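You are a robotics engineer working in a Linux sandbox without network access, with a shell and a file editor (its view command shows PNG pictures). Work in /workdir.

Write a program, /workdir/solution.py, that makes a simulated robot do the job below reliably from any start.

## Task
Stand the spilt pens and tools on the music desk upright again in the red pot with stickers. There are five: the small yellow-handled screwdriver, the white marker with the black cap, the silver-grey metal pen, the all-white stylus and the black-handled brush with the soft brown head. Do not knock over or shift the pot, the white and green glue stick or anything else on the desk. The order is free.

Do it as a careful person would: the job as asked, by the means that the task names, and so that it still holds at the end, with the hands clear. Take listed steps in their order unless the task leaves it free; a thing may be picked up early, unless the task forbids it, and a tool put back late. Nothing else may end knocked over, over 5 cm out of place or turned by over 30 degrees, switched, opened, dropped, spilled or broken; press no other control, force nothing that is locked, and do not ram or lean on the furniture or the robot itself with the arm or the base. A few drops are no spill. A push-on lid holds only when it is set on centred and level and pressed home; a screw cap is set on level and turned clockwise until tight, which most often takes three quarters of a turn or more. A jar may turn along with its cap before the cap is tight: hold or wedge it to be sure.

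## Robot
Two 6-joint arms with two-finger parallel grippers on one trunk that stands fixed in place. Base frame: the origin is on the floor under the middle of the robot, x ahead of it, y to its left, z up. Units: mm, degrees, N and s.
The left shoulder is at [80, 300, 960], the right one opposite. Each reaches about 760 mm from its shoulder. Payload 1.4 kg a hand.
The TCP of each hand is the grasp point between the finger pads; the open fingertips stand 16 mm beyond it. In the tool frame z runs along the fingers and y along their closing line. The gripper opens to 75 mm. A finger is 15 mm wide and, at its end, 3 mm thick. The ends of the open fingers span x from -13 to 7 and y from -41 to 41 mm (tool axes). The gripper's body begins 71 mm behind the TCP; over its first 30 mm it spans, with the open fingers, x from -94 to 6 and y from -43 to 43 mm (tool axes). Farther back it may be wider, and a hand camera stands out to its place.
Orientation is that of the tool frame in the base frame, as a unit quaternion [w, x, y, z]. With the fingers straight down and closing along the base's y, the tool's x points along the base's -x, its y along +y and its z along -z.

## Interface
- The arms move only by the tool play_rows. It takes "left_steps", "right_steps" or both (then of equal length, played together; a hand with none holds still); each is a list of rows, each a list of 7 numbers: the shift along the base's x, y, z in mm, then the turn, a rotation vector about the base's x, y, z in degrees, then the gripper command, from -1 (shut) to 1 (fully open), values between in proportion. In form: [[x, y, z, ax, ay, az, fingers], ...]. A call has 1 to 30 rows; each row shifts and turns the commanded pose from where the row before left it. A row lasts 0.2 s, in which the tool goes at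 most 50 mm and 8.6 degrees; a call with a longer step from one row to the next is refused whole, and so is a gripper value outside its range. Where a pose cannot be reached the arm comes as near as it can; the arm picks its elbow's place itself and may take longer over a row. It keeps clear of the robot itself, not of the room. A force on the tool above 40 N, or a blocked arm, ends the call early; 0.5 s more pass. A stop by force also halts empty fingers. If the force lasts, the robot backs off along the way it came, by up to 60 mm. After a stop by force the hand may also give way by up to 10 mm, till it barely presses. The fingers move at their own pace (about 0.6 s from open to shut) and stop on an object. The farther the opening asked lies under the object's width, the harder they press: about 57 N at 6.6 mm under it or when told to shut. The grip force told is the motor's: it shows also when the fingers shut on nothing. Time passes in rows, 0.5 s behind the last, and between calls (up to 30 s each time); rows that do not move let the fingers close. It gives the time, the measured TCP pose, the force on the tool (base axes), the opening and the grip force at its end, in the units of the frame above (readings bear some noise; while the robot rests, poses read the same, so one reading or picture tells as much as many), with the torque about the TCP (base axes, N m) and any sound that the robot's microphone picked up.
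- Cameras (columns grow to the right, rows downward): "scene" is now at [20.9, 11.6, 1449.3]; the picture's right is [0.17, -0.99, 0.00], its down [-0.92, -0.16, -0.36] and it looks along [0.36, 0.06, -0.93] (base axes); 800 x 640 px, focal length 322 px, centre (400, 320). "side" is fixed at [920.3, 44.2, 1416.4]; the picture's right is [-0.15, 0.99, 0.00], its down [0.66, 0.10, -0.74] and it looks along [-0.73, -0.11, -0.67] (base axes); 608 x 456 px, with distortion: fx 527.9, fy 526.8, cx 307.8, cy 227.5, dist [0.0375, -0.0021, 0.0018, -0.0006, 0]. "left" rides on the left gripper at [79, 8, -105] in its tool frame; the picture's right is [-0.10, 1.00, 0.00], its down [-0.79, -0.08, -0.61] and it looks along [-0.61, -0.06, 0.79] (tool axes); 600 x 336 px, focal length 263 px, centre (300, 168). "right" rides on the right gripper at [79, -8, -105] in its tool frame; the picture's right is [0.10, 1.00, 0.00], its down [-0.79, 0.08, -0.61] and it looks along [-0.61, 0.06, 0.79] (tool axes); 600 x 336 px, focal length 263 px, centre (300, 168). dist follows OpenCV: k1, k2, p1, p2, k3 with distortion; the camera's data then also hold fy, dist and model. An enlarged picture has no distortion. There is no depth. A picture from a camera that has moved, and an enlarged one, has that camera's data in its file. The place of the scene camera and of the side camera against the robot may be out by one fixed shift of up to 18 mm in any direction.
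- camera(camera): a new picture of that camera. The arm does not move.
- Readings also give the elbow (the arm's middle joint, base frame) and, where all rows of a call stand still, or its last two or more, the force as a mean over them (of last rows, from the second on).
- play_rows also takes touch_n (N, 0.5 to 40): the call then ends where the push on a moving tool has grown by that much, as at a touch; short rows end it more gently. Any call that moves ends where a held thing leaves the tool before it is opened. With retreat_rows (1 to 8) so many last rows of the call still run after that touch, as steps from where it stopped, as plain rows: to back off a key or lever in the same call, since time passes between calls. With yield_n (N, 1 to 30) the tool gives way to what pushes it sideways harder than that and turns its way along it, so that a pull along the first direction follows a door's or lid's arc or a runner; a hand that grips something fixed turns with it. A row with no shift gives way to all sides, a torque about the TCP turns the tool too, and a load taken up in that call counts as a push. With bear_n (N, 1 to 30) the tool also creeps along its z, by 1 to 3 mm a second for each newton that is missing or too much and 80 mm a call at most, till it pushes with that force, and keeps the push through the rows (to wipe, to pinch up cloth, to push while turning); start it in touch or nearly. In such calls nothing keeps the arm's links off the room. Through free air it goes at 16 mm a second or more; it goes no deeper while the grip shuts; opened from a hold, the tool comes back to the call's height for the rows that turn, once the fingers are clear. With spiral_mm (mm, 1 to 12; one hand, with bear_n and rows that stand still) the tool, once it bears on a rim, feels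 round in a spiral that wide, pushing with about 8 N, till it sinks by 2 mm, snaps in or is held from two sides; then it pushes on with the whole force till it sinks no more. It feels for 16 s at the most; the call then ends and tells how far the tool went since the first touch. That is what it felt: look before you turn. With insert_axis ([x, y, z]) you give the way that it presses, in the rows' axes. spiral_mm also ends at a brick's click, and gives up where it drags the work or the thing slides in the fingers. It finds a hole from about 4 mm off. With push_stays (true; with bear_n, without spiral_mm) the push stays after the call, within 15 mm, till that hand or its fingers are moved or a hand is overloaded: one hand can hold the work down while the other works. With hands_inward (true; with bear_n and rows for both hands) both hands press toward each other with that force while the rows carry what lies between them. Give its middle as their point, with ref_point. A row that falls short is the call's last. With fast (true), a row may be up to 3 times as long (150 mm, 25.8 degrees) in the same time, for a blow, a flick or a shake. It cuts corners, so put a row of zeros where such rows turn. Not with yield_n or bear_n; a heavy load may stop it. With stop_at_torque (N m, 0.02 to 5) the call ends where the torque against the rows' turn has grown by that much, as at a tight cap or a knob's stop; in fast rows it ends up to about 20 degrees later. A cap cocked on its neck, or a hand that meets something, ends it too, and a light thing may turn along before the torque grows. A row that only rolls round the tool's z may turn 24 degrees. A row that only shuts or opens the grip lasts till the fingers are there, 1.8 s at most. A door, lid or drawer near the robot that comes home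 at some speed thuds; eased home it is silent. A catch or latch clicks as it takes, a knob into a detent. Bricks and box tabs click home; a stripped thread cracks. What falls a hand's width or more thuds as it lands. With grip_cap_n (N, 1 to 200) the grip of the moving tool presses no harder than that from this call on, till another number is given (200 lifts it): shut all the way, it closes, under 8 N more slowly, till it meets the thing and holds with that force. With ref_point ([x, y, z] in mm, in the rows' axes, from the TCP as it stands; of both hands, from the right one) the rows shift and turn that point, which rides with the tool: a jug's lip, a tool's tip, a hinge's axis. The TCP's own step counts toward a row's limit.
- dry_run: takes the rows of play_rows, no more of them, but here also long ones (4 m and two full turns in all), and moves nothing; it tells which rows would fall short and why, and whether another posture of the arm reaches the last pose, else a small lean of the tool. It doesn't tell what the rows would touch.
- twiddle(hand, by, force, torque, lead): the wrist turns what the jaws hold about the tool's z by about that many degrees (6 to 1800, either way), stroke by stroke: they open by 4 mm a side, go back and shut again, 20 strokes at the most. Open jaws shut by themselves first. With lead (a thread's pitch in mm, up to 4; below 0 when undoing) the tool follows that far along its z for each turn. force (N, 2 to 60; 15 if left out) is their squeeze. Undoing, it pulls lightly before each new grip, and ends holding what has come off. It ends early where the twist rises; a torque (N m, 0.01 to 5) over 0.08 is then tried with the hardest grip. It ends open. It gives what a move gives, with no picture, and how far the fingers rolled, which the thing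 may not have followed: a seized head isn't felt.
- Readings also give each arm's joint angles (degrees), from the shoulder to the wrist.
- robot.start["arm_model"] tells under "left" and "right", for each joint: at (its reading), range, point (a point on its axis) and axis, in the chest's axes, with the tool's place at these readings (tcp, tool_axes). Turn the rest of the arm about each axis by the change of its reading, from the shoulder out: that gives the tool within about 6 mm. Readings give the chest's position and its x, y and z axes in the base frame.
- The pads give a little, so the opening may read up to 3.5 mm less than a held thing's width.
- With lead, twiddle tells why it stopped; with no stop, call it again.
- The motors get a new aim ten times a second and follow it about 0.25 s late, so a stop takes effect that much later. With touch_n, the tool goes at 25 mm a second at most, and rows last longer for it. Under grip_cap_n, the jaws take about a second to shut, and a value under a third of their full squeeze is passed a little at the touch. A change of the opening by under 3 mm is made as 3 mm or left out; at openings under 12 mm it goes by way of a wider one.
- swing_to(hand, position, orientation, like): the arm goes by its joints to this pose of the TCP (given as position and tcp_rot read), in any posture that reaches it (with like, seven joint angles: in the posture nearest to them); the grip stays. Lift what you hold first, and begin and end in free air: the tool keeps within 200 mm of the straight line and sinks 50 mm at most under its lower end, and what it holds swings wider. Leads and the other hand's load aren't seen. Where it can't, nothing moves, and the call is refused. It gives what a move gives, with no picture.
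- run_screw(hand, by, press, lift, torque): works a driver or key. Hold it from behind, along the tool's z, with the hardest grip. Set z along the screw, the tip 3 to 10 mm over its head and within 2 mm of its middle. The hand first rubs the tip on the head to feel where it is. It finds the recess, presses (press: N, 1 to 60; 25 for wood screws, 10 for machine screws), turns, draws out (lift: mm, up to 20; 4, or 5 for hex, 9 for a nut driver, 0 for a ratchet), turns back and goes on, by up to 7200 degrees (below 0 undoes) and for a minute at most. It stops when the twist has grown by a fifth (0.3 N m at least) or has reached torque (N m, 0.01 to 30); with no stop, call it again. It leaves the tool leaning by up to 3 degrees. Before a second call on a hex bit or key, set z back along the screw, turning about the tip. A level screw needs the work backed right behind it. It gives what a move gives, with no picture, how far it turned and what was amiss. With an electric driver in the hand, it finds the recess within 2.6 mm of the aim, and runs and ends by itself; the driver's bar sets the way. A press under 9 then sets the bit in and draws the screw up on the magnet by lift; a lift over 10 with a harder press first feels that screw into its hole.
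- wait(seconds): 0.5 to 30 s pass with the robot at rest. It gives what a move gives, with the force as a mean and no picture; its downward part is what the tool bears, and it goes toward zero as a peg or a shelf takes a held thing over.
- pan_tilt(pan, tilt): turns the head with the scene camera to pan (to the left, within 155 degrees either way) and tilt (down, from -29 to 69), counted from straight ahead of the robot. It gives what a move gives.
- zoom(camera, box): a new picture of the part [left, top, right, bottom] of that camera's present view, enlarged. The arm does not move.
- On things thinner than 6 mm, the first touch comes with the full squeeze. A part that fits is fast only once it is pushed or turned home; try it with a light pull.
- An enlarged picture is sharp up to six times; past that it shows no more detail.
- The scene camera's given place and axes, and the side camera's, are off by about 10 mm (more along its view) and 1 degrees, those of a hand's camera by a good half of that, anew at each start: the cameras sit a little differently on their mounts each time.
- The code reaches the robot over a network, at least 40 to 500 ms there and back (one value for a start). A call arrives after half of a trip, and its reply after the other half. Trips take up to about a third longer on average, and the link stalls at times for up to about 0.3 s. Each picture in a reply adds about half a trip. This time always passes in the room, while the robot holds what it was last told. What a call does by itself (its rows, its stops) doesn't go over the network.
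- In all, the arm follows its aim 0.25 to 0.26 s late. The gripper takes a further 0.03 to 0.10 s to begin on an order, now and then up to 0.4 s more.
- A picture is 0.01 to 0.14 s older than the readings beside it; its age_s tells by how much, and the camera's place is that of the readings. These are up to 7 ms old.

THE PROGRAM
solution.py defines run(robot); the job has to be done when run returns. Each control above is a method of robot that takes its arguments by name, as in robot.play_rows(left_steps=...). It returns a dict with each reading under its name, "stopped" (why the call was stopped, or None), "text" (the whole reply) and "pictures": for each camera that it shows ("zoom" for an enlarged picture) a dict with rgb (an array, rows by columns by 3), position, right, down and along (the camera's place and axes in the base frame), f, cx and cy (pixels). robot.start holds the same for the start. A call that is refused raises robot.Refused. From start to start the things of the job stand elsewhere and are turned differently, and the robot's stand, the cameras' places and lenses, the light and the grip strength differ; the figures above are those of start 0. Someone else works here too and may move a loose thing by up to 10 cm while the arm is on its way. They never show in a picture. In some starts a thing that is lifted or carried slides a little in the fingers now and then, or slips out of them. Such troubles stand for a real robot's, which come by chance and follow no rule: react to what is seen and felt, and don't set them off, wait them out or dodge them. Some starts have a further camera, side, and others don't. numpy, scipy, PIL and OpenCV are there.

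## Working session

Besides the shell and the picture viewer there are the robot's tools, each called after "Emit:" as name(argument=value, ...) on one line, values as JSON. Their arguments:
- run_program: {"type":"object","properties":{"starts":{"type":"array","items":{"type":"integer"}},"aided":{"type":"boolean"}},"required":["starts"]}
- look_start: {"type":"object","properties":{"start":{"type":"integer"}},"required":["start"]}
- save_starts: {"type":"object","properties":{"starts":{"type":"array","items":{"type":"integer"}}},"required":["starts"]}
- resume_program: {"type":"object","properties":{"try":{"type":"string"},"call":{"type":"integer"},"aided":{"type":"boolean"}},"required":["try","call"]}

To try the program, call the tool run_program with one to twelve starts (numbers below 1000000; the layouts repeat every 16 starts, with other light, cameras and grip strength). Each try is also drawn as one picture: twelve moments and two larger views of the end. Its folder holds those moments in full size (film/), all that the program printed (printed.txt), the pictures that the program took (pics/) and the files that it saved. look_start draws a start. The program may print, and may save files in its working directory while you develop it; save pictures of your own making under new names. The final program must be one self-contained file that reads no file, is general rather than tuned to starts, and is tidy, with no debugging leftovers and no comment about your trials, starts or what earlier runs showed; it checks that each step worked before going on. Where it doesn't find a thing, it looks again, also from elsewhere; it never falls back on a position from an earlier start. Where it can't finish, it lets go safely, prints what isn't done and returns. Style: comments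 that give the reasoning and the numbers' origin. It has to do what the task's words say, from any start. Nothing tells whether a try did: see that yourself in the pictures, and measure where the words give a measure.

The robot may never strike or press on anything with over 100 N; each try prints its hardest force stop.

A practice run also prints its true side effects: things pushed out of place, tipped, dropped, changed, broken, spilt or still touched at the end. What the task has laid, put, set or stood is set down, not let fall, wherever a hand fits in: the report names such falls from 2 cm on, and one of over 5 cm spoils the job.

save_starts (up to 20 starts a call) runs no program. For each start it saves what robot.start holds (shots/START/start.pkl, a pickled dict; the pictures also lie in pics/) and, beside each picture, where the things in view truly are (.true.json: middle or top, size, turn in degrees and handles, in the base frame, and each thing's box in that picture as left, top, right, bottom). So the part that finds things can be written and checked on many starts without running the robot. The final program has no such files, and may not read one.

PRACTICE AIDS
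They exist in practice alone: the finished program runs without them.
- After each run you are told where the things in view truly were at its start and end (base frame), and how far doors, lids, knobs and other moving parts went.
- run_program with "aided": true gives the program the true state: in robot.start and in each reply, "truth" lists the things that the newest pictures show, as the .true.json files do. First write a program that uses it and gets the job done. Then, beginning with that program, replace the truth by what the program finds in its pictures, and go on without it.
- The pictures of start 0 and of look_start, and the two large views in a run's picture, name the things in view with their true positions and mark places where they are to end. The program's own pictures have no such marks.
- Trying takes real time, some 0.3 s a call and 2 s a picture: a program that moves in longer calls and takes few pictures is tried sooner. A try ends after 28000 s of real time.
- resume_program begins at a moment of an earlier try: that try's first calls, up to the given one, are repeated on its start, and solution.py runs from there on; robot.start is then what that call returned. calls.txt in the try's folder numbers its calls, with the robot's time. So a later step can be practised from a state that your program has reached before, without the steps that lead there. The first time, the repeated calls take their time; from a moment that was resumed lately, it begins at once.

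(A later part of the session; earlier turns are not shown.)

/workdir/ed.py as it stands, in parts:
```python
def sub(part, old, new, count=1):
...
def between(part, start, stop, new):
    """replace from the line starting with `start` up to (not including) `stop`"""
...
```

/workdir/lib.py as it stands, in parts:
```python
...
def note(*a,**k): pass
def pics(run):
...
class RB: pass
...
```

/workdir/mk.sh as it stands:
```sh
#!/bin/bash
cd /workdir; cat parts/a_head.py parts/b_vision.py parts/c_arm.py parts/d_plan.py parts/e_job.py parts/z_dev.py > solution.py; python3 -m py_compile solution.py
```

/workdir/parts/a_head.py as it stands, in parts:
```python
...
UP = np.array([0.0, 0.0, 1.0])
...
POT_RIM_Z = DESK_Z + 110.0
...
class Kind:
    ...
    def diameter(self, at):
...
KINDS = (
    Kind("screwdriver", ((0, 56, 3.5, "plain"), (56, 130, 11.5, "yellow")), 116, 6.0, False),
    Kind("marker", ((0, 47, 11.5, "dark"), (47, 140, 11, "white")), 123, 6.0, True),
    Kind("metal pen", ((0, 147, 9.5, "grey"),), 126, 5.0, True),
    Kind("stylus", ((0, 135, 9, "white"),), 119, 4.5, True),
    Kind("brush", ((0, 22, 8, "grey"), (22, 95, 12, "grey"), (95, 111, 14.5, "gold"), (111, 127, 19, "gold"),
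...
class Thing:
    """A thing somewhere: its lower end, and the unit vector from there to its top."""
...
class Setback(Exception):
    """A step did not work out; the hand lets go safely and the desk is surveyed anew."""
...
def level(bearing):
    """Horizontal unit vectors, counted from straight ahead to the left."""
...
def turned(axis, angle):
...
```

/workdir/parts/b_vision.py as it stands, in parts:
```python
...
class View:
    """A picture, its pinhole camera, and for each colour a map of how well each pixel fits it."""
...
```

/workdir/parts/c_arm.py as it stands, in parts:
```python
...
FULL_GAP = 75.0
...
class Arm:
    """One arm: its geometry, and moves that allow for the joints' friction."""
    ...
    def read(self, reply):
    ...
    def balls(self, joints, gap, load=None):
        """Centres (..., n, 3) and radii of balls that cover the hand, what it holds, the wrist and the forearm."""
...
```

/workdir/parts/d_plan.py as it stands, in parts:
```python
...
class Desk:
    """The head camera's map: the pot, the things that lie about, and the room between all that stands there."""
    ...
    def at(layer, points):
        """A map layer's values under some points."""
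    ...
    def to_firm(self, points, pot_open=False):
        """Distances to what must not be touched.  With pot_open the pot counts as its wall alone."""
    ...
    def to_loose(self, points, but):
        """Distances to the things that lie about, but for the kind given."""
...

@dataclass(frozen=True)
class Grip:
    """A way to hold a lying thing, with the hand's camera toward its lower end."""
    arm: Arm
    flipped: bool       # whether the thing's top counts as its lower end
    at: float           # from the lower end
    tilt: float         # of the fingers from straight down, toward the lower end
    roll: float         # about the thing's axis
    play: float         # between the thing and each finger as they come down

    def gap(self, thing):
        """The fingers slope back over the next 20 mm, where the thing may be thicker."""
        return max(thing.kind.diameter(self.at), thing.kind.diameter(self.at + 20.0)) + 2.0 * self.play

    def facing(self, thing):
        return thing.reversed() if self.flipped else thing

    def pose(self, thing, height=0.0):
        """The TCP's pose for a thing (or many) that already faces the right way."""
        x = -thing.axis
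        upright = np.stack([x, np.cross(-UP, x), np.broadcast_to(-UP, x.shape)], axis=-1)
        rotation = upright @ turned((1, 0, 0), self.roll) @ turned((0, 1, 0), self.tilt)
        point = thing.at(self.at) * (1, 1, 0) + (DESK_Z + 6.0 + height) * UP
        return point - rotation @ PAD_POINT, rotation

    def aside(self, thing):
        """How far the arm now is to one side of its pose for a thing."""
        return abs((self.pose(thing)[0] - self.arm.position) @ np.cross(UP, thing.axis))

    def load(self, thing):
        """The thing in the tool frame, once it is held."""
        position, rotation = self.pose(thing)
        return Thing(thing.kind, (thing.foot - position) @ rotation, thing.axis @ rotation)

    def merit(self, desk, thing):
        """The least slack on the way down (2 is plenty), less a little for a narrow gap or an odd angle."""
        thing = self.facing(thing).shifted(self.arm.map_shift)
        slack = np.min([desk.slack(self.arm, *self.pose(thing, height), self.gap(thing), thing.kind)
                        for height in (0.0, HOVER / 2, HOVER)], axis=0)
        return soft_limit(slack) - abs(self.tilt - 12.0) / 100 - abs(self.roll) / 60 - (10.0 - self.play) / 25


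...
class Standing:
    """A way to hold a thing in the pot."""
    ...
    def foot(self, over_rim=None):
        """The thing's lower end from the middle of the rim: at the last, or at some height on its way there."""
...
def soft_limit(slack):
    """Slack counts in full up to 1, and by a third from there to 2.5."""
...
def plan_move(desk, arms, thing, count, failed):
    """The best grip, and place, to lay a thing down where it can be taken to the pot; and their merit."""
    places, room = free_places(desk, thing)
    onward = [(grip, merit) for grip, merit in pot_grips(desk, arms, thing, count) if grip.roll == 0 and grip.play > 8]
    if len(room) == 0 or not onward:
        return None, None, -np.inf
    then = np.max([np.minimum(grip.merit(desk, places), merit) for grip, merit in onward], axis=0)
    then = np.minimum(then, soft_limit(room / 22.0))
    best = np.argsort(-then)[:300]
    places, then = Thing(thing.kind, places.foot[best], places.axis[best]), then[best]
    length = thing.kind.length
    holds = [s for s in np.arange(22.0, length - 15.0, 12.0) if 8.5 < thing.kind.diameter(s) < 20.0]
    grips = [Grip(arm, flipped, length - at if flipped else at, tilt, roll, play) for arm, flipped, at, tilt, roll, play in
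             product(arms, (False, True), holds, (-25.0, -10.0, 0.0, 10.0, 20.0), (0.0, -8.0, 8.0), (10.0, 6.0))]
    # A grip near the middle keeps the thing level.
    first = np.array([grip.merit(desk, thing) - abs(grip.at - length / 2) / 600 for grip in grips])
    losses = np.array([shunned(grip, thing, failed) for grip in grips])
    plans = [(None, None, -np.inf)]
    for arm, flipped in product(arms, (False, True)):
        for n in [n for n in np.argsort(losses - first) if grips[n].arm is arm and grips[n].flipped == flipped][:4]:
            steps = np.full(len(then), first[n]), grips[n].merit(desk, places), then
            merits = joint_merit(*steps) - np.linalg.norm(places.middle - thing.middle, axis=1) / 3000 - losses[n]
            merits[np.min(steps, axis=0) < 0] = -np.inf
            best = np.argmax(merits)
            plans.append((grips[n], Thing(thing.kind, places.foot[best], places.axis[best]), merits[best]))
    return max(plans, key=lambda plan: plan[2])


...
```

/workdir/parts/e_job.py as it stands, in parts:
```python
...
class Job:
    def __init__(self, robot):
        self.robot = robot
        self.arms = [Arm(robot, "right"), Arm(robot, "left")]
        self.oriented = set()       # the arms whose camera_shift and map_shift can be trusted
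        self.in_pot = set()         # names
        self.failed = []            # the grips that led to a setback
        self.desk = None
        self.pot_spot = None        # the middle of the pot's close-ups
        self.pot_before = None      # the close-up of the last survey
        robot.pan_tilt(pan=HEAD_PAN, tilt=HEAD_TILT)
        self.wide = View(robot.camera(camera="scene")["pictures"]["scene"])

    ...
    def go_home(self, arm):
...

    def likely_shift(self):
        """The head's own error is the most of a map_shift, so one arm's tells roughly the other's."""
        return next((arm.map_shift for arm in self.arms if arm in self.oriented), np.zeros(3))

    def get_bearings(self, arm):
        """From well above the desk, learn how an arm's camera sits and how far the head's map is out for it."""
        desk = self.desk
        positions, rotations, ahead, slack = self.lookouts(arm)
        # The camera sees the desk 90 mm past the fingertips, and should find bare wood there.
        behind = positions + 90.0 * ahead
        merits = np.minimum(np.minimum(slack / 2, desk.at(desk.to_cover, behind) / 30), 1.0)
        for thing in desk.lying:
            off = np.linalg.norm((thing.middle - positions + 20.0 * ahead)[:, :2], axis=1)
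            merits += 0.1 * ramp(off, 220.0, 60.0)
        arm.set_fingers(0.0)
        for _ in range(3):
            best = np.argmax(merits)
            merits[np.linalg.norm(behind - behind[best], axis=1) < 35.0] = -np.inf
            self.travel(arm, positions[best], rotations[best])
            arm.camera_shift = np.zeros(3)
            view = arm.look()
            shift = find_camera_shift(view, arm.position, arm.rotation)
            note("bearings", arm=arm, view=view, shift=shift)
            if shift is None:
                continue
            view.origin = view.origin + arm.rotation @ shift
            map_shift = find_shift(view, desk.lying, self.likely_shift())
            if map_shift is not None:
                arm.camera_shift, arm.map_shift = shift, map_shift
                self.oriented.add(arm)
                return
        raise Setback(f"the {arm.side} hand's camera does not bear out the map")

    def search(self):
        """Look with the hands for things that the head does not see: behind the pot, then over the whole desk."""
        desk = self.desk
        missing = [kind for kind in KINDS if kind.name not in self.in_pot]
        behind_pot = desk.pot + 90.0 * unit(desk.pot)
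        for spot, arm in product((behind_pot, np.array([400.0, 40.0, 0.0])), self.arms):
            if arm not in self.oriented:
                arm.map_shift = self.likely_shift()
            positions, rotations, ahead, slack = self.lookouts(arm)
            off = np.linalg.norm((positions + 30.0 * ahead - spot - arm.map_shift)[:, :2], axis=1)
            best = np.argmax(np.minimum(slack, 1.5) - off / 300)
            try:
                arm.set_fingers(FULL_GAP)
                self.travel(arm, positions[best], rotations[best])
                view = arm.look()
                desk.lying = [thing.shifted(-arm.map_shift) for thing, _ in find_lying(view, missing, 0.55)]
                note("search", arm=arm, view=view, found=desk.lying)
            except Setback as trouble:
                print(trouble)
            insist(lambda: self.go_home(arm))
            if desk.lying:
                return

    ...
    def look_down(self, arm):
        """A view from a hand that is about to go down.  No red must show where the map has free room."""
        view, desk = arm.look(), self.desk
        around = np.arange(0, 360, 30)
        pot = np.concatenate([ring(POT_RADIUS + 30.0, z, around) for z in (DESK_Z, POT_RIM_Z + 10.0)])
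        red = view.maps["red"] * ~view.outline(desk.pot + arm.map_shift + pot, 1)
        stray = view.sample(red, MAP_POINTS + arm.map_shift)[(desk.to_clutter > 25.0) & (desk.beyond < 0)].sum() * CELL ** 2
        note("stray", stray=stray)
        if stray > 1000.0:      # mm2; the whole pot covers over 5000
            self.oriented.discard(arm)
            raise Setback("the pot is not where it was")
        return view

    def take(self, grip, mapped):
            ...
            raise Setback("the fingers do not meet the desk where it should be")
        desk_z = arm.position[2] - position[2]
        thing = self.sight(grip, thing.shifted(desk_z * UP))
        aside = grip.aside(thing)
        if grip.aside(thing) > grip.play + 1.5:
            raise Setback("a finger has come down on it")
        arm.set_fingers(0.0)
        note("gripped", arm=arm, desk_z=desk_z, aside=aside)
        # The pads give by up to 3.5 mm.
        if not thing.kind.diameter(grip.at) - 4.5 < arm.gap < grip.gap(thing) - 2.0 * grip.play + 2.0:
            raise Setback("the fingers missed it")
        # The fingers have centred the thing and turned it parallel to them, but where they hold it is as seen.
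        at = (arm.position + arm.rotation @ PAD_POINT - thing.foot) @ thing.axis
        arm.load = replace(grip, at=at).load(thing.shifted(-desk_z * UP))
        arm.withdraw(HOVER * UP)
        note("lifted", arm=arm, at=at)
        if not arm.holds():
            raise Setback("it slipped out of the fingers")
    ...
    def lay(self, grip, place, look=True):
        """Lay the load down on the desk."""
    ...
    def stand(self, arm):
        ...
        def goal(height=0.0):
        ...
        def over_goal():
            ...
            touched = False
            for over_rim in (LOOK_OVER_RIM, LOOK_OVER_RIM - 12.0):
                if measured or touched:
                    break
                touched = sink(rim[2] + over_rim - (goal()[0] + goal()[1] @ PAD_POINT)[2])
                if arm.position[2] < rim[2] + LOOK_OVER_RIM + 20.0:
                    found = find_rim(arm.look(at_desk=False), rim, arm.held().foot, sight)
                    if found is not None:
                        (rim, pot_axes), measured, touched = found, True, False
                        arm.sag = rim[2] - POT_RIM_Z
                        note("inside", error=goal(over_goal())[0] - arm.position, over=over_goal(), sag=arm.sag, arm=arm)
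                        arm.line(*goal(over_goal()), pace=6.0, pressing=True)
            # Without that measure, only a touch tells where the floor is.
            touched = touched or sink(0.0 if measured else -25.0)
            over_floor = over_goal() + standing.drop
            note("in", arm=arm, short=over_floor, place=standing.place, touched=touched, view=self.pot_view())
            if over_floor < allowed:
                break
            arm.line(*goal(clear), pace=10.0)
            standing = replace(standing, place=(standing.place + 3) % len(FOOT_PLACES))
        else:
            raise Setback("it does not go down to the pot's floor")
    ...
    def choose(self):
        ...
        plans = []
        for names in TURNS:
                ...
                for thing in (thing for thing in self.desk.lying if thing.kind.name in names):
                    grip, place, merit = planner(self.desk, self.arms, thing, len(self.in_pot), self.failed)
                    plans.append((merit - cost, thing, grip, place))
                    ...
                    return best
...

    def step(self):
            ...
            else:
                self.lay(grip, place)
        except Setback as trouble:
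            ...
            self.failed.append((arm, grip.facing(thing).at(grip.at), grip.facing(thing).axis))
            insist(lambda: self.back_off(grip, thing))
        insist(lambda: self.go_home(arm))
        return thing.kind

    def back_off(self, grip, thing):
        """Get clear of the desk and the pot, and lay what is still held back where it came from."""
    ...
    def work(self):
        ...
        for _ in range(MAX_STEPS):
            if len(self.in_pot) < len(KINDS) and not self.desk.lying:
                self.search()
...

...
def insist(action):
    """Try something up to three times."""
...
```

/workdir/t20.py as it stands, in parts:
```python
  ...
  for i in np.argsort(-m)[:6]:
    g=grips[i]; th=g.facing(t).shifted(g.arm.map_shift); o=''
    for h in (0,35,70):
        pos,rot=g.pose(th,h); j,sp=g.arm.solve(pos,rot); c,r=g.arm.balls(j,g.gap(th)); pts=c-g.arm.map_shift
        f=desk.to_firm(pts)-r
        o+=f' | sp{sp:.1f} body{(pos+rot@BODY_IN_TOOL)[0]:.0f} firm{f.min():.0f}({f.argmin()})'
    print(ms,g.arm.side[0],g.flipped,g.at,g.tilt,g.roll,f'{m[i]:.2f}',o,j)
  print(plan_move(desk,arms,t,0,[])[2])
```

```bash
cd /workdir && cat > t21.py <<'E'
exec(open('lib.py').read())
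import re
np.set_printoptions(precision=0,suppress=True,linewidth=170)
N={'screw':'small screwdriver','marke':'fine marker','metal':'steel pen','stylu':'stylus','brush':'make-up brush'}
rows=[]
for run in sorted(sum([glob.glob(f'runs/{a}*') for a in sys.argv[1:]],[])):
    P=pics(run[5:]); T={p['n']:p['truth'] for p in P}
    for l in open(run+'/dev.txt'):
        if ' over d' in l:
            name=re.search(r'thing=<(\w+)',l).group(1)
            m=re.search(r'place=(\d), azimuth=(-?\d+), lean=([\d.]+), drop=([\d.]+)',l); st=Standing(int(m[1]),float(m[2]),float(m[3]),float(m[4]))
        if ' rim d' in l: fit=float(l.split('fit=')[1].split()[0])
        if ' inside ' in l:
            n=int(l[1:].split()[0]); err=np.array([float(x) for x in re.search(r'error=\[([^]]*)\]',l)[1].split()]); over=float(re.search(r'over=(\S+)',l)[1])
            t={x['name']:x for x in T[n]}
            if N[name] not in t or 'pen pot' not in t: continue
            k=[k for k in KINDS if k.name.startswith(name)][0]; th=t[N[name]]
            plan=st.foot()+over*st.way+st.axis*k.length/2
            true=np.array(th['centre'])-np.array(t['pen pot']['centre'])*(1,1,0)-POT_RIM_Z*UP
            tilt=min(th['tilt'],180-th['tilt']) if name!='brush' else 90-th['tilt']
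            rows.append([*err[:2],*(plan-true)])
            print(run[-7:],name,l.split('arm=')[1][0],f'fit{fit:.2f} meas',err[:2],'true',plan-true,'lean',st.lean,tilt,'az',st.azimuth)
r=np.array(rows)
for g in (0,0.3,0.5,0.7,1): print(g,np.sqrt(((r[:,2:4]-g*r[:,:2])**2).mean(0)).round(1).tolist())
print('z',r[:,4].mean(),r[:,4].std())
E
python3 t21.py 016
```

```text
start10 screw l fit0.81 meas [ 4. -7.] true [-3. -5. -2.] lean 14.0 16 az -50.0
start10 stylu r fit0.87 meas [0. 6.] true [-3.  6. -1.] lean 14.0 15 az 30.0
start10 metal r fit0.88 meas [ 4. 10.] true [-4.  4.  2.] lean 19.0 19 az 40.0
start10 marke r fit0.80 meas [-2.  7.] true [-1.  6. -0.] lean 14.0 14 az 20.0
start10 brush l fit0.62 meas [  1. -14.] true [ -1. -14.   2.] lean 14.0 3 az -40.0
start11 screw r fit0.84 meas [-6.  2.] true [-10.  -2.   1.] lean 14.0 14 az 40.0
start11 stylu l fit0.84 meas [-9.  3.] true [-12.  -4.  -3.] lean 14.0 16 az -40.0
start11 marke l fit0.75 meas [-5.  2.] true [-4. -5. -0.] lean 14.0 17 az -40.0
start11 metal l fit0.74 meas [2. 3.] true [-1. -5. -5.] lean 9.0 12 az -50.0
start11 brush l fit0.60 meas [ 14. -14.] true [ 3. -8. -0.] lean 14.0 14 az -30.0
_start3 marke r fit0.82 meas [-8.  5.] true [-9.  7.  4.] lean 14.0 19 az 30.0
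_start3 metal r fit0.78 meas [-2.  2.] true [-5.  5.  2.] lean 14.0 20 az 30.0
_start3 stylu r fit0.72 meas [ 3. -1.] true [-3.  0.  1.] lean 14.0 19 az 40.0
_start3 brush r fit0.70 meas [-11.  -2.] true [ 8. 10.  3.] lean 14.0 7 az 20.0
_start6 screw r fit0.82 meas [-14.   1.] true [-8.  3. -4.] lean 14.0 16 az 30.0
_start6 stylu r fit0.81 meas [-14.   1.] true [-2.  3. -4.] lean 14.0 15 az 20.0
_start6 metal r fit0.86 meas [-6. -1.] true [-5.  0. -1.] lean 14.0 17 az 30.0
_start6 marke r fit0.80 meas [-5.  7.] true [2. 6. 0.] lean 14.0 13 az 20.0
_start6 brush r fit0.75 meas [13.  6.] true [10. -0.  1.] lean 14.0 17 az 10.0
_start7 screw l fit0.84 meas [-23.  -2.] true [-22.  -1.  -0.] lean 14.0 17 az -40.0
_start7 stylu r fit0.77 meas [20. -4.] true [19. -1. -4.] lean 14.0 14 az 30.0
_start7 marke l fit0.67 meas [-22.   4.] true [-10.  -3.   4.] lean 14.0 15 az -40.0
_start7 metal l fit0.73 meas [-4.  0.] true [-4.  2.  3.] lean 9.0 12 az -50.0
_start7 brush l fit0.63 meas [  1. -17.] true [ 7. -6. -5.] lean 14.0 12 az -20.0
_start9 screw r fit0.93 meas [8. 0.] true [11.  2. -3.] lean 19.0 20 az 30.0
_start9 stylu l fit0.66 meas [15. -9.] true [ 2.  0. -1.] lean 9.0 6 az -30.0
_start9 metal l fit0.58 meas [ 15. -14.] true [ 3. -5.  3.] lean 9.0 6 az -40.0
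_start9 marke r fit0.85 meas [2. 1.] true [8. 5. 1.] lean 14.0 12 az 30.0
_start9 brush l fit0.58 meas [  7. -16.] true [ 5. -6.  2.] lean 14.0 4 az -40.0
0 [8.1, 5.4]
0.3 [6.1, 4.2]
0.5 [5.5, 4.0]
0.7 [5.6, 4.4]
1 [7.1, 5.7]
z -0.19581310353291756 2.54117930930809
```

```bash
cd /workdir && cat > e7.py <<'E'
from ed import *
# ---- yawed grips
between('d_plan','''    play: float         # between the thing''','''    def facing(self, thing):''','''    play: float         # between the thing and each finger as they come down
    skew: float = 0.0   # of the hand about the vertical, in a tight spot; the closing fingers turn the thing as far

    def girth(self, thing):
        """The fingers slope back over the next 20 mm, where the thing may be thicker."""
        return max(thing.kind.diameter(self.at), thing.kind.diameter(self.at + 20.0))

    def gap(self, thing):
        skew = np.radians(abs(self.skew))
        return min(self.girth(thing) / np.cos(skew) + 34.0 * np.tan(skew) + 2.0 * self.play, FULL_GAP)

    def square(self):
        return replace(self, skew=0.0)

''')
sub('d_plan','''        x = -thing.axis
''','''        x = -level(thing.bearing + self.skew)
''')
sub('d_plan','''        position, rotation = self.pose(thing)
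        return Thing(''','''        position, rotation = self.square().pose(thing)
        return Thing(''')
between('d_plan','''        return soft_limit(slack) - abs(self.tilt - 12.0)''','''

@dataclass(frozen=True)
class Standing''','''        if self.skew:
            centres, radii = thing.balls()
            swept = np.array([(centres - thing.at(self.at)) @ turned(UP, share * self.skew).T for share in (0.5, 1.0)])
            swept += thing.at(self.at) - self.arm.map_shift
            slack = min(slack, (np.minimum(desk.to_firm(swept), desk.to_loose(swept, thing.kind)) - radii).min() / 8.0)
        oddness = abs(self.tilt - 12.0) / 100 + abs(self.roll) / 60 + (10.0 - self.play) / 25 + abs(self.skew) / 150
        return soft_limit(slack) - oddness
''')
sub('d_plan','''    holds = [s for s in np.arange(22.0, length - 15.0, 12.0) if 8.5 < thing.kind.diameter(s) < 20.0]
    grips = [Grip(arm, flipped, length - at if flipped else at, tilt, roll, play) for arm, flipped, at, tilt, roll, play in
             product(arms, (False, True), holds, (-25.0, -10.0, 0.0, 10.0, 20.0), (0.0, -8.0, 8.0), (10.0, 6.0))]
''','''    holds = [s for s in np.arange(22.0, length - 11.0, 12.0) if 8.5 < thing.kind.diameter(s) < 20.0]
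    stances = [*product((0.0, -8.0, 8.0), (10.0, 6.0), (0.0,)), *product((0.0,), (9.0,), (-45.0, -25.0, 25.0, 45.0))]
    grips = [Grip(arm, flipped, length - at if flipped else at, tilt, *stance) for arm, flipped, at, tilt, stance in
             product(arms, (False, True), holds, (-25.0, -10.0, 0.0, 10.0, 20.0), stances)]
''')
sub('d_plan','''grips[n].merit(desk, places), then''','''grips[n].square().merit(desk, places), then''')
sub('e_job','''                self.lay(grip, place)''','''                self.lay(grip.square(), place)''')
sub('e_job','''        # The pads give by up to 3.5 mm.
        if not thing.kind.diameter(grip.at) - 4.5 < arm.gap < grip.gap(thing) - 2.0 * grip.play + 2.0:''','''        # The pads give by up to 3.5 mm, and the brush tapers.
        if not 0.5 * thing.kind.diameter(grip.at) < arm.gap < grip.girth(thing) + 3.0:''')
# ---- half way
sub('e_job','''                        (rim, pot_axes), measured, touched = found, True, False
                        arm.sag = rim[2] - POT_RIM_Z
                        note("inside", error=goal(over_goal())[0] - arm.position, over=over_goal(), sag=arm.sag, arm=arm)
''','''                        (rim, pot_axes), measured, touched = found, True, False
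                        note("inside", error=goal(over_goal())[0] - arm.position, over=over_goal(), sag=rim[2] - POT_RIM_Z, arm=arm)
                        # Sideways, head and hand each err by some 7 mm, so the mean of the two is better than either.
                        rim = rim - 0.5 * (goal(over_goal())[0] - arm.position)
                        arm.sag = rim[2] - POT_RIM_Z
''')
# ---- bearings first
sub('e_job','''        self.oriented = set()       # the arms whose camera_shift and map_shift can be trusted''','''        self.bearings = {}          # for each arm that has got them: its first map_shift''')
between('e_job','''    def likely_shift(self):''','''    def get_bearings''','')
sub('e_job','''self.likely_shift())
            if map_shift is not None:
                arm.camera_shift, arm.map_shift = shift, map_shift
                self.oriented.add(arm)
                return
        raise Setback(f"the {arm.side} hand's camera does not bear out the map")
''','''arm.map_shift)
            if map_shift is not None:
                arm.camera_shift, arm.map_shift, self.bearings[arm] = shift, map_shift, map_shift
                return
        raise Setback(f"the {arm.side} hand's camera does not bear out the map")

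    def orient(self):
        """Get the bearings of the arms that have none yet, best while all five things lie there to go by."""
        for arm in self.arms:
            if arm not in self.bearings:
                # The head's own error is the most of a map_shift, so one arm's tells roughly the other's.
                arm.map_shift = next(iter(self.bearings.values()), np.zeros(3))
                try:
                    self.get_bearings(arm)
                except Setback as trouble:
                    print(trouble)
                insist(lambda: self.go_home(arm))
                insist(self.survey)
''')
sub('e_job','''            if arm not in self.oriented:
                arm.map_shift = self.likely_shift()
''','')
sub('e_job','''            self.oriented.discard(arm)
''','',0)
sub('e_job','''            if arm not in self.oriented:
                self.get_bearings(arm)
''','')
sub('e_job','''planner(self.desk, self.arms, thing''','''planner(self.desk, list(self.bearings), thing''')
sub('e_job','''            insist(lambda: self.back_off(grip, thing))
''','''            insist(lambda: self.back_off(grip, thing))
            arm.map_shift = self.bearings[arm]
''')
sub('e_job','''            if len(self.in_pot) < len(KINDS) and not self.desk.lying:''','''            if self.desk.lying:
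                self.orient()
            if len(self.in_pot) < len(KINDS) and not self.desk.lying:''')
E
python3 e7.py; ./mk.sh; cat > t22.py <<'E'
exec(open('lib.py').read())
np.set_printoptions(precision=0,suppress=True,linewidth=170)
run,n,name=sys.argv[1],int(sys.argv[2]),sys.argv[3]
P=pics(run)
rb=RB(); rb.start=pickle.load(open(f'shots/3/start.pkl','rb'))
arms=[Arm(rb,'right'),Arm(rb,'left')]
p=[q for q in P if q['n']==n][0]
for filled in (False,True):
  desk=Desk(View(p['pic']),set(),filled)
  t=[t for t in desk.lying if t.kind.name.startswith(name)][0]
  for ms in ((-10,20,0),(0,20,0),(10,8,0)):
    for a in arms: a.map_shift=np.array(ms,float)
    t0=time.time(); g,pl,m=plan_move(desk,arms,t,0,[])
    print(filled,ms,g and (g.arm.side,g.flipped,g.at,g.tilt,g.roll,g.play,g.skew,round(g.gap(t))),pl and (pl.middle,pl.bearing),round(m,2),round(time.time()-t0))
E
python3 t22.py 016_start3 3 screw
```

```text
False (-10, 20, 0) ('right', False, np.float64(58.0), 10.0, 0.0, 9.0, -45.0, 68) (array([ 520., -100.,  756.]), np.float64(-75.00000000000003)) 0.8 2
False (0, 20, 0) ('right', False, np.float64(58.0), 10.0, 0.0, 9.0, -45.0, 68) (array([ 520., -100.,  756.]), np.float64(-75.00000000000003)) 0.78 2
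False (10, 8, 0) ('right', False, np.float64(58.0), 10.0, 0.0, 9.0, -45.0, 68) (array([ 520., -100.,  756.]), np.float64(-75.00000000000003)) 0.76 2
True (-10, 20, 0) ('right', False, np.float64(58.0), 10.0, 0.0, 9.0, -45.0, 68) (array([ 520., -100.,  756.]), np.float64(-75.00000000000003)) 0.73 2
True (0, 20, 0) ('right', False, np.float64(58.0), 10.0, 0.0, 9.0, -45.0, 68) (array([ 520., -100.,  756.]), np.float64(-75.00000000000003)) 0.71 2
True (10, 8, 0) ('right', False, np.float64(58.0), 10.0, 0.0, 9.0, -45.0, 68) (array([ 520., -100.,  756.]), np.float64(-75.00000000000003)) 0.69 2
```

```bash
cd /workdir && python3 - <<'E'
from ed import *
sub('d_plan','''    holds = [s for s in np.arange(22.0, length - 11.0, 12.0) if 8.5 < thing.kind.diameter(s) < 20.0]''','''    holds = [s for s in np.arange(22.0, length - 11.0, 12.0)
             if thing.kind.diameter(s - 6.0) > 8.5 and thing.kind.diameter(s + 6.0) < 20.0]''')
E
./mk.sh; python3 t22.py 016_start3 3 screw
```

```text
False (-10, 20, 0) ('right', False, np.float64(70.0), 10.0, 0.0, 9.0, -45.0, 68) (array([ 240., -100.,  756.]), np.float64(59.99999999999999)) 0.69 2
False (0, 20, 0) ('right', False, np.float64(70.0), 10.0, 0.0, 9.0, -45.0, 68) (array([ 240., -100.,  756.]), np.float64(59.99999999999999)) 0.69 2
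False (10, 8, 0) ('left', True, np.float64(12.0), 10.0, 0.0, 10.0, 0.0, 24) (array([380.,  60., 756.]), np.float64(-135.0)) 0.71 2
True (-10, 20, 0) ('right', False, np.float64(70.0), 0.0, 0.0, 9.0, -45.0, 68) (array([ 240., -100.,  756.]), np.float64(59.99999999999999)) 0.63 2
True (0, 20, 0) ('right', False, np.float64(70.0), 0.0, 0.0, 9.0, -45.0, 68) (array([ 240., -100.,  756.]), np.float64(59.99999999999999)) 0.64 2
True (10, 8, 0) ('right', False, np.float64(70.0), 0.0, 0.0, 9.0, -45.0, 68) (array([ 240., -100.,  756.]), np.float64(59.99999999999999)) 0.64 2
```

Emit:
run_program(starts=[19,12,13,14,15,22], aided=true)

```text
start 19: the program ran to its end; ended at 532 s after 337 calls; force stops 0; side effects: none; picture: runs/017_start19/film.png
truly, at the start (base frame, mm): make-up brush middle [491.0, 29.0, 766.0], turned -169.0 degrees; pen pot middle [381.0, -112.0, 805.0], turned 158.0 degrees; small screwdriver middle [245.0, -140.0, 756.0], turned -90.0 degrees; fine marker middle [270.0, 60.0, 756.0], turned -90.0 degrees; steel pen middle [247.0, 35.0, 755.0], turned -90.0 degrees; stylus middle [243.0, -17.0, 754.0], turned -90.0 degrees; keypad slash key middle [352.0, 311.0, 777.0], slid to -0.0 (shut 0.0, open 4.0); keypad star key middle [352.0, 293.0, 777.0], slid to -0.0 (shut 0.0, open 4.0); keypad number-lock key middle [352.0, 330.0, 777.0], slid to -0.0 (shut 0.0, open 4.0); keypad minus key middle [352.0, 274.0, 777.0], slid to -0.0 (shut 0.0, open 4.0); pause key middle [379.0, 354.0, 777.0], slid to -0.0 (shut 0.0, open 4.0); keypad eight key middle [333.0, 312.0, 777.0], slid to -0.0 (shut 0.0, open 4.0); keypad nine key middle [333.0, 293.0, 777.0], slid to -0.0 (shut 0.0, open 4.0); page-up key middle [352.0, 354.0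, 777.0], slid to -0.0 (shut 0.0, open 4.0); keypad seven key middle [333.0, 331.0, 777.0], slid to -0.0 (shut 0.0, open 4.0); scroll key middle [379.0, 373.0, 777.0], slid to -0.0 (shut 0.0, open 4.0)
truly, at the end (base frame, mm): make-up brush middle [382.0, -116.0, 836.0], turned -6.0 degrees; pen pot middle [381.0, -112.0, 805.0], turned 158.0 degrees; small screwdriver middle [382.0, -110.0, 810.0], turned -65.0 degrees; fine marker middle [395.0, -103.0, 819.0], turned -135.0 degrees; steel pen middle [390.0, -131.0, 822.0], turned -58.0 degrees; stylus middle [393.0, -92.0, 815.0], turned -12.0 degrees; keypad star key middle [352.0, 293.0, 777.0], slid to -0.0 (shut 0.0, open 4.0); keypad slash key middle [352.0, 311.0, 777.0], slid to -0.0 (shut 0.0, open 4.0); keypad minus key middle [352.0, 274.0, 777.0], slid to -0.0 (shut 0.0, open 4.0); keypad number-lock key middle [352.0, 330.0, 777.0], slid to -0.0 (shut 0.0, open 4.0); pause key middle [379.0, 354.0, 777.0], slid to -0.0 (shut 0.0, open 4.0); keypad nine key middle [333.0, 293.0, 777.0], slid to -0.0 (shut 0.0, open 4.0); keypad eight key middle [333.0, 312.0, 777.0], slid to -0.0 (shut 0.0, open 4.0); page-up key middle [352.0, 354.0, 777.0], slid to -0.0 (shut 0.0, open 4.0); keypad seven key middle [333.0, 331.0, 777.0], slid to -0.0 (shut 0.0, open 4.0); scroll key middle [379.0, 373.0, 777.0], slid to -0.0 (shut 0.0, open 4.0)
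truly, parts that move: keypad slash key slides from 0 (shut) to 4 (open) mm: -0 at the start, -0 to -0 on the way, -0 at the end; keypad star key slides from 0 (shut) to 4 (open) mm: -0 at the start, -0 to -0 on the way, -0 at the end; keypad number-lock key slides from 0 (shut) to 4 (open) mm: -0 at the start, -0 to -0 on the way, -0 at the end; keypad minus key slides from 0 (shut) to 4 (open) mm: -0 at the start, -0 to -0 on the way, -0 at the end; pause key slides from 0 (shut) to 4 (open) mm: -0 at the start, -0 to -0 on the way, -0 at the end; keypad eight key slides from 0 (shut) to 4 (open) mm: -0 at the start, -0 to -0 on the way, -0 at the end; keypad nine key slides from 0 (shut) to 4 (open) mm: -0 at the start, -0 to -0 on the way, -0 at the end; page-up key slides from 0 (shut) to 4 (open) mm: -0 at the start, -0 to -0 on the way, -0 at the end
stylus: the right arm stopped: stopped in row 7 (right hand): the held thing left the tool; the commanded pose is now the measured one
All five stand in the pot.

start 12: the program ran to its end; ended at 412 s after 286 calls; force stops 0; side effects: none; picture: runs/017_start12/film.png
truly, at the start (base frame, mm): make-up brush middle [516.0, 69.0, 766.0], turned 176.0 degrees; pen pot middle [504.0, -91.0, 805.0], turned -36.0 degrees; small screwdriver middle [295.0, -90.0, 756.0], turned -90.0 degrees; fine marker middle [320.0, 110.0, 756.0], turned -90.0 degrees; steel pen middle [297.0, 85.0, 755.0], turned -90.0 degrees; stylus middle [293.0, 33.0, 754.0], turned -90.0 degrees; mouse main button middle [394.0, 285.0, 776.0], slid to -0.0 (shut 0.0, open 1.0); keypad minus key middle [402.0, 324.0, 777.0], slid to -0.0 (shut 0.0, open 4.0); mouse wheel middle [398.0, 269.0, 776.0], turned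 to -0.0 degrees (shut 0.0, open 360.0); keypad plus key middle [373.0, 324.0, 777.0], slid to -0.0 (shut 0.0, open 4.0); keypad star key middle [402.0, 343.0, 777.0], slid to -0.0 (shut 0.0, open 4.0); keypad nine key middle [383.0, 343.0, 777.0], slid to -0.0 (shut 0.0, open 4.0); mouse menu button middle [402.0, 253.0, 776.0], slid to -0.0 (shut 0.0, open 1.0); keypad six key middle [364.0, 343.0, 777.0], slid to -0.0 (shut 0.0, open 4.0); keypad slash key middle [402.0, 361.0, 777.0], slid to -0.0 (shut 0.0, open 4.0); keypad eight key middle [383.0, 362.0, 777.0], slid to -0.0 (shut 0.0, open 4.0)
truly, at the end (base frame, mm): make-up brush middle [504.0, -85.0, 836.0], turned -11.0 degrees; pen pot middle [505.0, -89.0, 805.0], turned -37.0 degrees; small screwdriver middle [512.0, -86.0, 811.0], turned -101.0 degrees; fine marker middle [518.0, -103.0, 820.0], turned -136.0 degrees; steel pen middle [521.0, -78.0, 822.0], turned -144.0 degrees; stylus middle [508.0, -69.0, 814.0], turned -91.0 degrees; mouse main button middle [394.0, 285.0, 776.0], slid to -0.0 (shut 0.0, open 1.0); keypad minus key middle [402.0, 324.0, 777.0], slid to -0.0 (shut 0.0, open 4.0); mouse wheel middle [398.0, 269.0, 776.0], turned to -0.0 degrees (shut 0.0, open 360.0); keypad plus key middle [373.0, 324.0, 777.0], slid to -0.0 (shut 0.0, open 4.0); keypad star key middle [402.0, 343.0, 777.0], slid to -0.0 (shut 0.0, open 4.0); keypad nine key middle [383.0, 343.0, 777.0], slid to -0.0 (shut 0.0, open 4.0); mouse menu button middle [402.0, 253.0, 776.0], slid to -0.0 (shut 0.0, open 1.0); keypad six key middle [364.0, 343.0, 777.0], slid to -0.0 (shut 0.0, open 4.0); keypad slash key middle [402.0, 361.0, 777.0], slid to -0.0 (shut 0.0, open 4.0); keypad eight key middle [383.0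, 362.0, 777.0], slid to -0.0 (shut 0.0, open 4.0)
truly, parts that move: mouse main button slides from 0 (shut) to 1 (open) mm: -0 at the start, -0 to -0 on the way, -0 at the end; keypad minus key slides from 0 (shut) to 4 (open) mm: -0 at the start, -0 to -0 on the way, -0 at the end; mouse wheel turns from 0 (shut) to 360 (open) degrees: -0 at the start, -0 to -0 on the way, -0 at the end; keypad plus key slides from 0 (shut) to 4 (open) mm: -0 at the start, -0 to -0 on the way, -0 at the end; keypad star key slides from 0 (shut) to 4 (open) mm: -0 at the start, -0 to -0 on the way, -0 at the end; keypad nine key slides from 0 (shut) to 4 (open) mm: -0 at the start, -0 to -0 on the way, -0 at the end; mouse menu button slides from 0 (shut) to 1 (open) mm: -0 at the start, -0 to -0 on the way, -0 at the end; keypad six key slides from 0 (shut) to 4 (open) mm: -0 at the start, -0 to -0 on the way, -0 at the end
All five stand in the pot.

start 13: the program ran to its end; ended at 412 s after 266 calls; force stops 0; side effects: none; picture: runs/017_start13/film.png
truly, at the start (base frame, mm): make-up brush middle [490.0, 80.0, 766.0], turned -90.0 degrees; pen pot middle [583.0, -57.0, 805.0], turned 102.0 degrees; small screwdriver middle [295.0, -90.0, 756.0], turned -90.0 degrees; fine marker middle [320.0, 110.0, 756.0], turned -90.0 degrees; steel pen middle [297.0, 85.0, 755.0], turned -90.0 degrees; stylus middle [293.0, 33.0, 754.0], turned -90.0 degrees; mouse main button middle [394.0, 285.0, 776.0], slid to -0.0 (shut 0.0, open 1.0); keypad minus key middle [402.0, 324.0, 777.0], slid to -0.0 (shut 0.0, open 4.0); mouse wheel middle [398.0, 269.0, 776.0], turned to -0.0 degrees (shut 0.0, open 360.0); keypad plus key middle [373.0, 324.0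, 777.0], slid to -0.0 (shut 0.0, open 4.0); keypad star key middle [402.0, 343.0, 777.0], slid to -0.0 (shut 0.0, open 4.0); keypad nine key middle [383.0, 343.0, 777.0], slid to -0.0 (shut 0.0, open 4.0); mouse menu button middle [402.0, 253.0, 776.0], slid to -0.0 (shut 0.0, open 1.0); keypad six key middle [364.0, 343.0, 777.0], slid to -0.0 (shut 0.0, open 4.0); keypad slash key middle [402.0, 361.0, 777.0], slid to -0.0 (shut 0.0, open 4.0); keypad eight key middle [383.0, 362.0, 777.0], slid to -0.0 (shut 0.0, open 4.0)
truly, at the end (base frame, mm): make-up brush middle [583.0, -60.0, 836.0], turned -1.0 degrees; pen pot middle [583.0, -57.0, 805.0], turned 102.0 degrees; small screwdriver middle [585.0, -66.0, 810.0], turned -49.0 degrees; fine marker middle [594.0, -76.0, 819.0], turned -112.0 degrees; steel pen middle [596.0, -39.0, 822.0], turned -163.0 degrees; stylus middle [588.0, -47.0, 812.0], turned -132.0 degrees; mouse main button middle [394.0, 285.0, 776.0], slid to -0.0 (shut 0.0, open 1.0); keypad minus key middle [402.0, 324.0, 777.0], slid to -0.0 (shut 0.0, open 4.0); mouse wheel middle [398.0, 269.0, 776.0], turned to -0.0 degrees (shut 0.0, open 360.0); keypad plus key middle [373.0, 324.0, 777.0], slid to -0.0 (shut 0.0, open 4.0); keypad star key middle [402.0, 343.0, 777.0], slid to -0.0 (shut 0.0, open 4.0); keypad nine key middle [383.0, 343.0, 777.0], slid to -0.0 (shut 0.0, open 4.0); mouse menu button middle [402.0, 253.0, 776.0], slid to -0.0 (shut 0.0, open 1.0); keypad six key middle [364.0, 343.0, 777.0], slid to -0.0 (shut 0.0, open 4.0); keypad slash key middle [402.0, 361.0, 777.0], slid to -0.0 (shut 0.0, open 4.0); keypad eight key middle [383.0, 362.0, 777.0], slid to -0.0 (shut 0.0, open 4.0)
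truly, parts that move: mouse main button slides from 0 (shut) to 1 (open) mm: -0 at the start, -0 to -0 on the way, -0 at the end; keypad minus key slides from 0 (shut) to 4 (open) mm: -0 at the start, -0 to -0 on the way, -0 at the end; mouse wheel turns from 0 (shut) to 360 (open) degrees: -0 at the start, -0 to -0 on the way, -0 at the end; keypad plus key slides from 0 (shut) to 4 (open) mm: -0 at the start, -0 to -0 on the way, -0 at the end; keypad star key slides from 0 (shut) to 4 (open) mm: -0 at the start, -0 to -0 on the way, -0 at the end; keypad nine key slides from 0 (shut) to 4 (open) mm: -0 at the start, -0 to -0 on the way, -0 at the end; mouse menu button slides from 0 (shut) to 1 (open) mm: -0 at the start, -0 to -0 on the way, -0 at the end; keypad six key slides from 0 (shut) to 4 (open) mm: -0 at the start, -0 to -0 on the way, -0 at the end
All five stand in the pot.

start 14: the program ran to its end; ended at 584 s after 303 calls; force stops 0; side effects: none; picture: runs/017_start14/film.png
truly, at the start (base frame, mm): make-up brush middle [551.0, 94.0, 766.0], turned 10.0 degrees; pen pot middle [531.0, -83.0, 805.0], turned -121.0 degrees; small screwdriver middle [345.0, -90.0, 756.0], turned -90.0 degrees; fine marker middle [370.0, 110.0, 756.0], turned -90.0 degrees; steel pen middle [347.0, 85.0, 755.0], turned -90.0 degrees; stylus middle [343.0, 33.0, 754.0], turned -90.0 degrees; keypad enter key middle [385.0, 324.0, 777.0], slid to -0.0 (shut 0.0, open 4.0); keypad plus key middle [423.0, 324.0, 777.0], slid to -0.0 (shut 0.0, open 4.0); keypad three key middle [395.0, 343.0, 777.0], slid to -0.0 (shut 0.0, open 4.0); keypad six key middle [414.0, 343.0, 777.0], slid to -0.0 (shut 0.0, open 4.0); keypad dot key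 middle [376.0, 343.0, 777.0], slid to -0.0 (shut 0.0, open 4.0); mouse main button middle [444.0, 285.0, 776.0], slid to -0.0 (shut 0.0, open 1.0); keypad nine key middle [433.0, 343.0, 777.0], slid to -0.0 (shut 0.0, open 4.0); keypad minus key middle [452.0, 324.0, 777.0], slid to -0.0 (shut 0.0, open 4.0); keypad two key middle [395.0, 362.0, 777.0], slid to -0.0 (shut 0.0, open 4.0); mouse wheel middle [448.0, 269.0, 776.0], turned to -0.0 degrees (shut 0.0, open 360.0)
truly, at the end (base frame, mm): make-up brush middle [534.0, -87.0, 836.0], turned 33.0 degrees; pen pot middle [531.0, -83.0, 805.0], turned -122.0 degrees; small screwdriver middle [546.0, -79.0, 811.0], turned -69.0 degrees; fine marker middle [535.0, -75.0, 816.0], turned -123.0 degrees; steel pen middle [534.0, -63.0, 821.0], turned -123.0 degrees; stylus middle [548.0, -67.0, 815.0], turned -121.0 degrees; keypad enter key middle [385.0, 324.0, 777.0], slid to -0.0 (shut 0.0, open 4.0); keypad plus key middle [423.0, 324.0, 777.0], slid to -0.0 (shut 0.0, open 4.0); keypad three key middle [395.0, 343.0, 777.0], slid to -0.0 (shut 0.0, open 4.0); keypad six key middle [414.0, 343.0, 777.0], slid to -0.0 (shut 0.0, open 4.0); keypad dot key middle [376.0, 343.0, 777.0], slid to -0.0 (shut 0.0, open 4.0); mouse main button middle [444.0, 285.0, 776.0], slid to -0.0 (shut 0.0, open 1.0); keypad nine key middle [433.0, 343.0, 777.0], slid to -0.0 (shut 0.0, open 4.0); keypad minus key middle [452.0, 324.0, 777.0], slid to -0.0 (shut 0.0, open 4.0); mouse wheel middle [448.0, 269.0, 776.0], turned to -0.0 degrees (shut 0.0, open 360.0); keypad two key middle [395.0, 362.0, 777.0], slid to -0.0 (shut 0.0, open 4.0)
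truly, parts that move: keypad enter key slides from 0 (shut) to 4 (open) mm: -0 at the start, -0 to -0 on the way, -0 at the end; keypad plus key slides from 0 (shut) to 4 (open) mm: -0 at the start, -0 to -0 on the way, -0 at the end; keypad three key slides from 0 (shut) to 4 (open) mm: -0 at the start, -0 to -0 on the way, -0 at the end; keypad six key slides from 0 (shut) to 4 (open) mm: -0 at the start, -0 to -0 on the way, -0 at the end; keypad dot key slides from 0 (shut) to 4 (open) mm: -0 at the start, -0 to -0 on the way, -0 at the end; mouse main button slides from 0 (shut) to 1 (open) mm: -0 at the start, -0 to -0 on the way, -0 at the end; keypad nine key slides from 0 (shut) to 4 (open) mm: -0 at the start, -0 to -0 on the way, -0 at the end; keypad minus key slides from 0 (shut) to 4 (open) mm: -0 at the start, -0 to -0 on the way, -0 at the end
All five stand in the pot.

start 15: the program ran to its end; ended at 523 s after 298 calls; force stops 0; side effects: none; picture: runs/017_start15/film.png
truly, at the start (base frame, mm): make-up brush middle [388.0, -9.0, 766.0], turned -6.0 degrees; pen pot middle [453.0, -104.0, 805.0], turned -8.0 degrees; small screwdriver middle [295.0, -90.0, 756.0], turned -90.0 degrees; fine marker middle [320.0, 110.0, 756.0], turned -90.0 degrees; steel pen middle [297.0, 85.0, 755.0], turned -90.0 degrees; stylus middle [293.0, 33.0, 754.0], turned -90.0 degrees; keypad minus key middle [402.0, 324.0, 777.0], slid to -0.0 (shut 0.0, open 4.0); mouse main button middle [394.0, 285.0, 776.0], slid to -0.0 (shut 0.0, open 1.0); keypad plus key middle [373.0, 324.0, 777.0], slid to -0.0 (shut 0.0, open 4.0); mouse wheel middle [398.0, 269.0, 776.0], turned to -0.0 degrees (shut 0.0, open 360.0); keypad star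 key middle [402.0, 343.0, 777.0], slid to -0.0 (shut 0.0, open 4.0); keypad nine key middle [383.0, 343.0, 777.0], slid to -0.0 (shut 0.0, open 4.0); mouse menu button middle [402.0, 253.0, 776.0], slid to -0.0 (shut 0.0, open 1.0); keypad six key middle [364.0, 343.0, 777.0], slid to -0.0 (shut 0.0, open 4.0); keypad slash key middle [402.0, 361.0, 777.0], slid to -0.0 (shut 0.0, open 4.0); keypad eight key middle [383.0, 362.0, 777.0], slid to -0.0 (shut 0.0, open 4.0)
truly, at the end (base frame, mm): make-up brush middle [414.0, -73.0, 835.0], turned -155.0 degrees; pen pot middle [412.0, -81.0, 805.0], turned -8.0 degrees; small screwdriver middle [424.0, -70.0, 813.0], turned -32.0 degrees; fine marker middle [427.0, -90.0, 820.0], turned -172.0 degrees; steel pen middle [419.0, -51.0, 827.0], turned -152.0 degrees; stylus middle [418.0, -61.0, 814.0], turned -19.0 degrees; keypad minus key middle [402.0, 324.0, 777.0], slid to -0.0 (shut 0.0, open 4.0); mouse main button middle [394.0, 285.0, 776.0], slid to -0.0 (shut 0.0, open 1.0); keypad plus key middle [373.0, 324.0, 777.0], slid to -0.0 (shut 0.0, open 4.0); mouse wheel middle [398.0, 269.0, 776.0], turned to -0.0 degrees (shut 0.0, open 360.0); keypad star key middle [402.0, 343.0, 777.0], slid to -0.0 (shut 0.0, open 4.0); keypad nine key middle [383.0, 343.0, 777.0], slid to -0.0 (shut 0.0, open 4.0); keypad six key middle [364.0, 343.0, 777.0], slid to -0.0 (shut 0.0, open 4.0); mouse menu button middle [402.0, 253.0, 776.0], slid to -0.0 (shut 0.0, open 1.0); keypad slash key middle [402.0, 361.0, 777.0], slid to -0.0 (shut 0.0, open 4.0); keypad eight key middle [383.0, 362.0, 777.0], slid to -0.0 (shut 0.0, open 4.0)
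truly, parts that move: keypad minus key slides from 0 (shut) to 4 (open) mm: -0 at the start, -0 to -0 on the way, -0 at the end; mouse main button slides from 0 (shut) to 1 (open) mm: -0 at the start, -0 to -0 on the way, -0 at the end; keypad plus key slides from 0 (shut) to 4 (open) mm: -0 at the start, -0 to -0 on the way, -0 at the end; mouse wheel turns from 0 (shut) to 360 (open) degrees: -0 at the start, -0 to -0 on the way, -0 at the end; keypad star key slides from 0 (shut) to 4 (open) mm: -0 at the start, -0 to -0 on the way, -0 at the end; keypad nine key slides from 0 (shut) to 4 (open) mm: -0 at the start, -0 to -0 on the way, -0 at the end; mouse menu button slides from 0 (shut) to 1 (open) mm: -0 at the start, -0 to -0 on the way, -0 at the end; keypad six key slides from 0 (shut) to 4 (open) mm: -0 at the start, -0 to -0 on the way, -0 at the end
All five stand in the pot.

start 22: the program ran to its end; ended at 371 s after 256 calls; force stops 0; side effects: none; picture: runs/017_start22/film.png
truly, at the start (base frame, mm): make-up brush middle [525.0, 85.0, 766.0], turned 170.0 degrees; pen pot middle [565.0, -102.0, 805.0], turned 83.0 degrees; small screwdriver middle [295.0, -90.0, 756.0], turned -90.0 degrees; fine marker middle [320.0, 110.0, 756.0], turned -90.0 degrees; steel pen middle [297.0, 85.0, 755.0], turned -90.0 degrees; stylus middle [293.0, 33.0, 754.0], turned -90.0 degrees; mouse main button middle [394.0, 285.0, 776.0], slid to -0.0 (shut 0.0, open 1.0); keypad minus key middle [402.0, 324.0, 777.0], slid to -0.0 (shut 0.0, open 4.0); mouse wheel middle [398.0, 269.0, 776.0], turned to -0.0 degrees (shut 0.0, open 360.0); keypad plus key middle [373.0, 324.0, 777.0], slid to -0.0 (shut 0.0, open 4.0); keypad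 star key middle [402.0, 343.0, 777.0], slid to -0.0 (shut 0.0, open 4.0); keypad nine key middle [383.0, 343.0, 777.0], slid to -0.0 (shut 0.0, open 4.0); mouse menu button middle [402.0, 253.0, 776.0], slid to -0.0 (shut 0.0, open 1.0); keypad six key middle [364.0, 343.0, 777.0], slid to -0.0 (shut 0.0, open 4.0); keypad slash key middle [402.0, 361.0, 777.0], slid to -0.0 (shut 0.0, open 4.0); keypad eight key middle [383.0, 362.0, 777.0], slid to -0.0 (shut 0.0, open 4.0)
truly, at the end (base frame, mm): make-up brush middle [572.0, -111.0, 838.0], turned 41.0 degrees; pen pot middle [565.0, -102.0, 805.0], turned 83.0 degrees; small screwdriver middle [566.0, -99.0, 810.0], turned -84.0 degrees; fine marker middle [585.0, -109.0, 822.0], turned -132.0 degrees; steel pen middle [575.0, -79.0, 823.0], turned -151.0 degrees; stylus middle [568.0, -89.0, 812.0], turned -85.0 degrees; mouse main button middle [394.0, 285.0, 776.0], slid to -0.0 (shut 0.0, open 1.0); keypad minus key middle [402.0, 324.0, 777.0], slid to -0.0 (shut 0.0, open 4.0); mouse wheel middle [398.0, 269.0, 776.0], turned to -0.0 degrees (shut 0.0, open 360.0); keypad plus key middle [373.0, 324.0, 777.0], slid to -0.0 (shut 0.0, open 4.0); keypad star key middle [402.0, 343.0, 777.0], slid to -0.0 (shut 0.0, open 4.0); keypad nine key middle [383.0, 343.0, 777.0], slid to -0.0 (shut 0.0, open 4.0); mouse menu button middle [402.0, 253.0, 776.0], slid to -0.0 (shut 0.0, open 1.0); keypad six key middle [364.0, 343.0, 777.0], slid to -0.0 (shut 0.0, open 4.0); keypad slash key middle [402.0, 361.0, 777.0], slid to -0.0 (shut 0.0, open 4.0); keypad eight key middle [383.0, 362.0, 777.0], slid to -0.0 (shut 0.0, open 4.0)
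truly, parts that move: mouse main button slides from 0 (shut) to 1 (open) mm: -0 at the start, -0 to -0 on the way, -0 at the end; keypad minus key slides from 0 (shut) to 4 (open) mm: -0 at the start, -0 to -0 on the way, -0 at the end; mouse wheel turns from 0 (shut) to 360 (open) degrees: -0 at the start, -0 to -0 on the way, -0 at the end; keypad plus key slides from 0 (shut) to 4 (open) mm: -0 at the start, -0 to -0 on the way, -0 at the end; keypad star key slides from 0 (shut) to 4 (open) mm: -0 at the start, -0 to -0 on the way, -0 at the end; keypad nine key slides from 0 (shut) to 4 (open) mm: -0 at the start, -0 to -0 on the way, -0 at the end; mouse menu button slides from 0 (shut) to 1 (open) mm: -0 at the start, -0 to -0 on the way, -0 at the end; keypad six key slides from 0 (shut) to 4 (open) mm: -0 at the start, -0 to -0 on the way, -0 at the end
All five stand in the pot.
```

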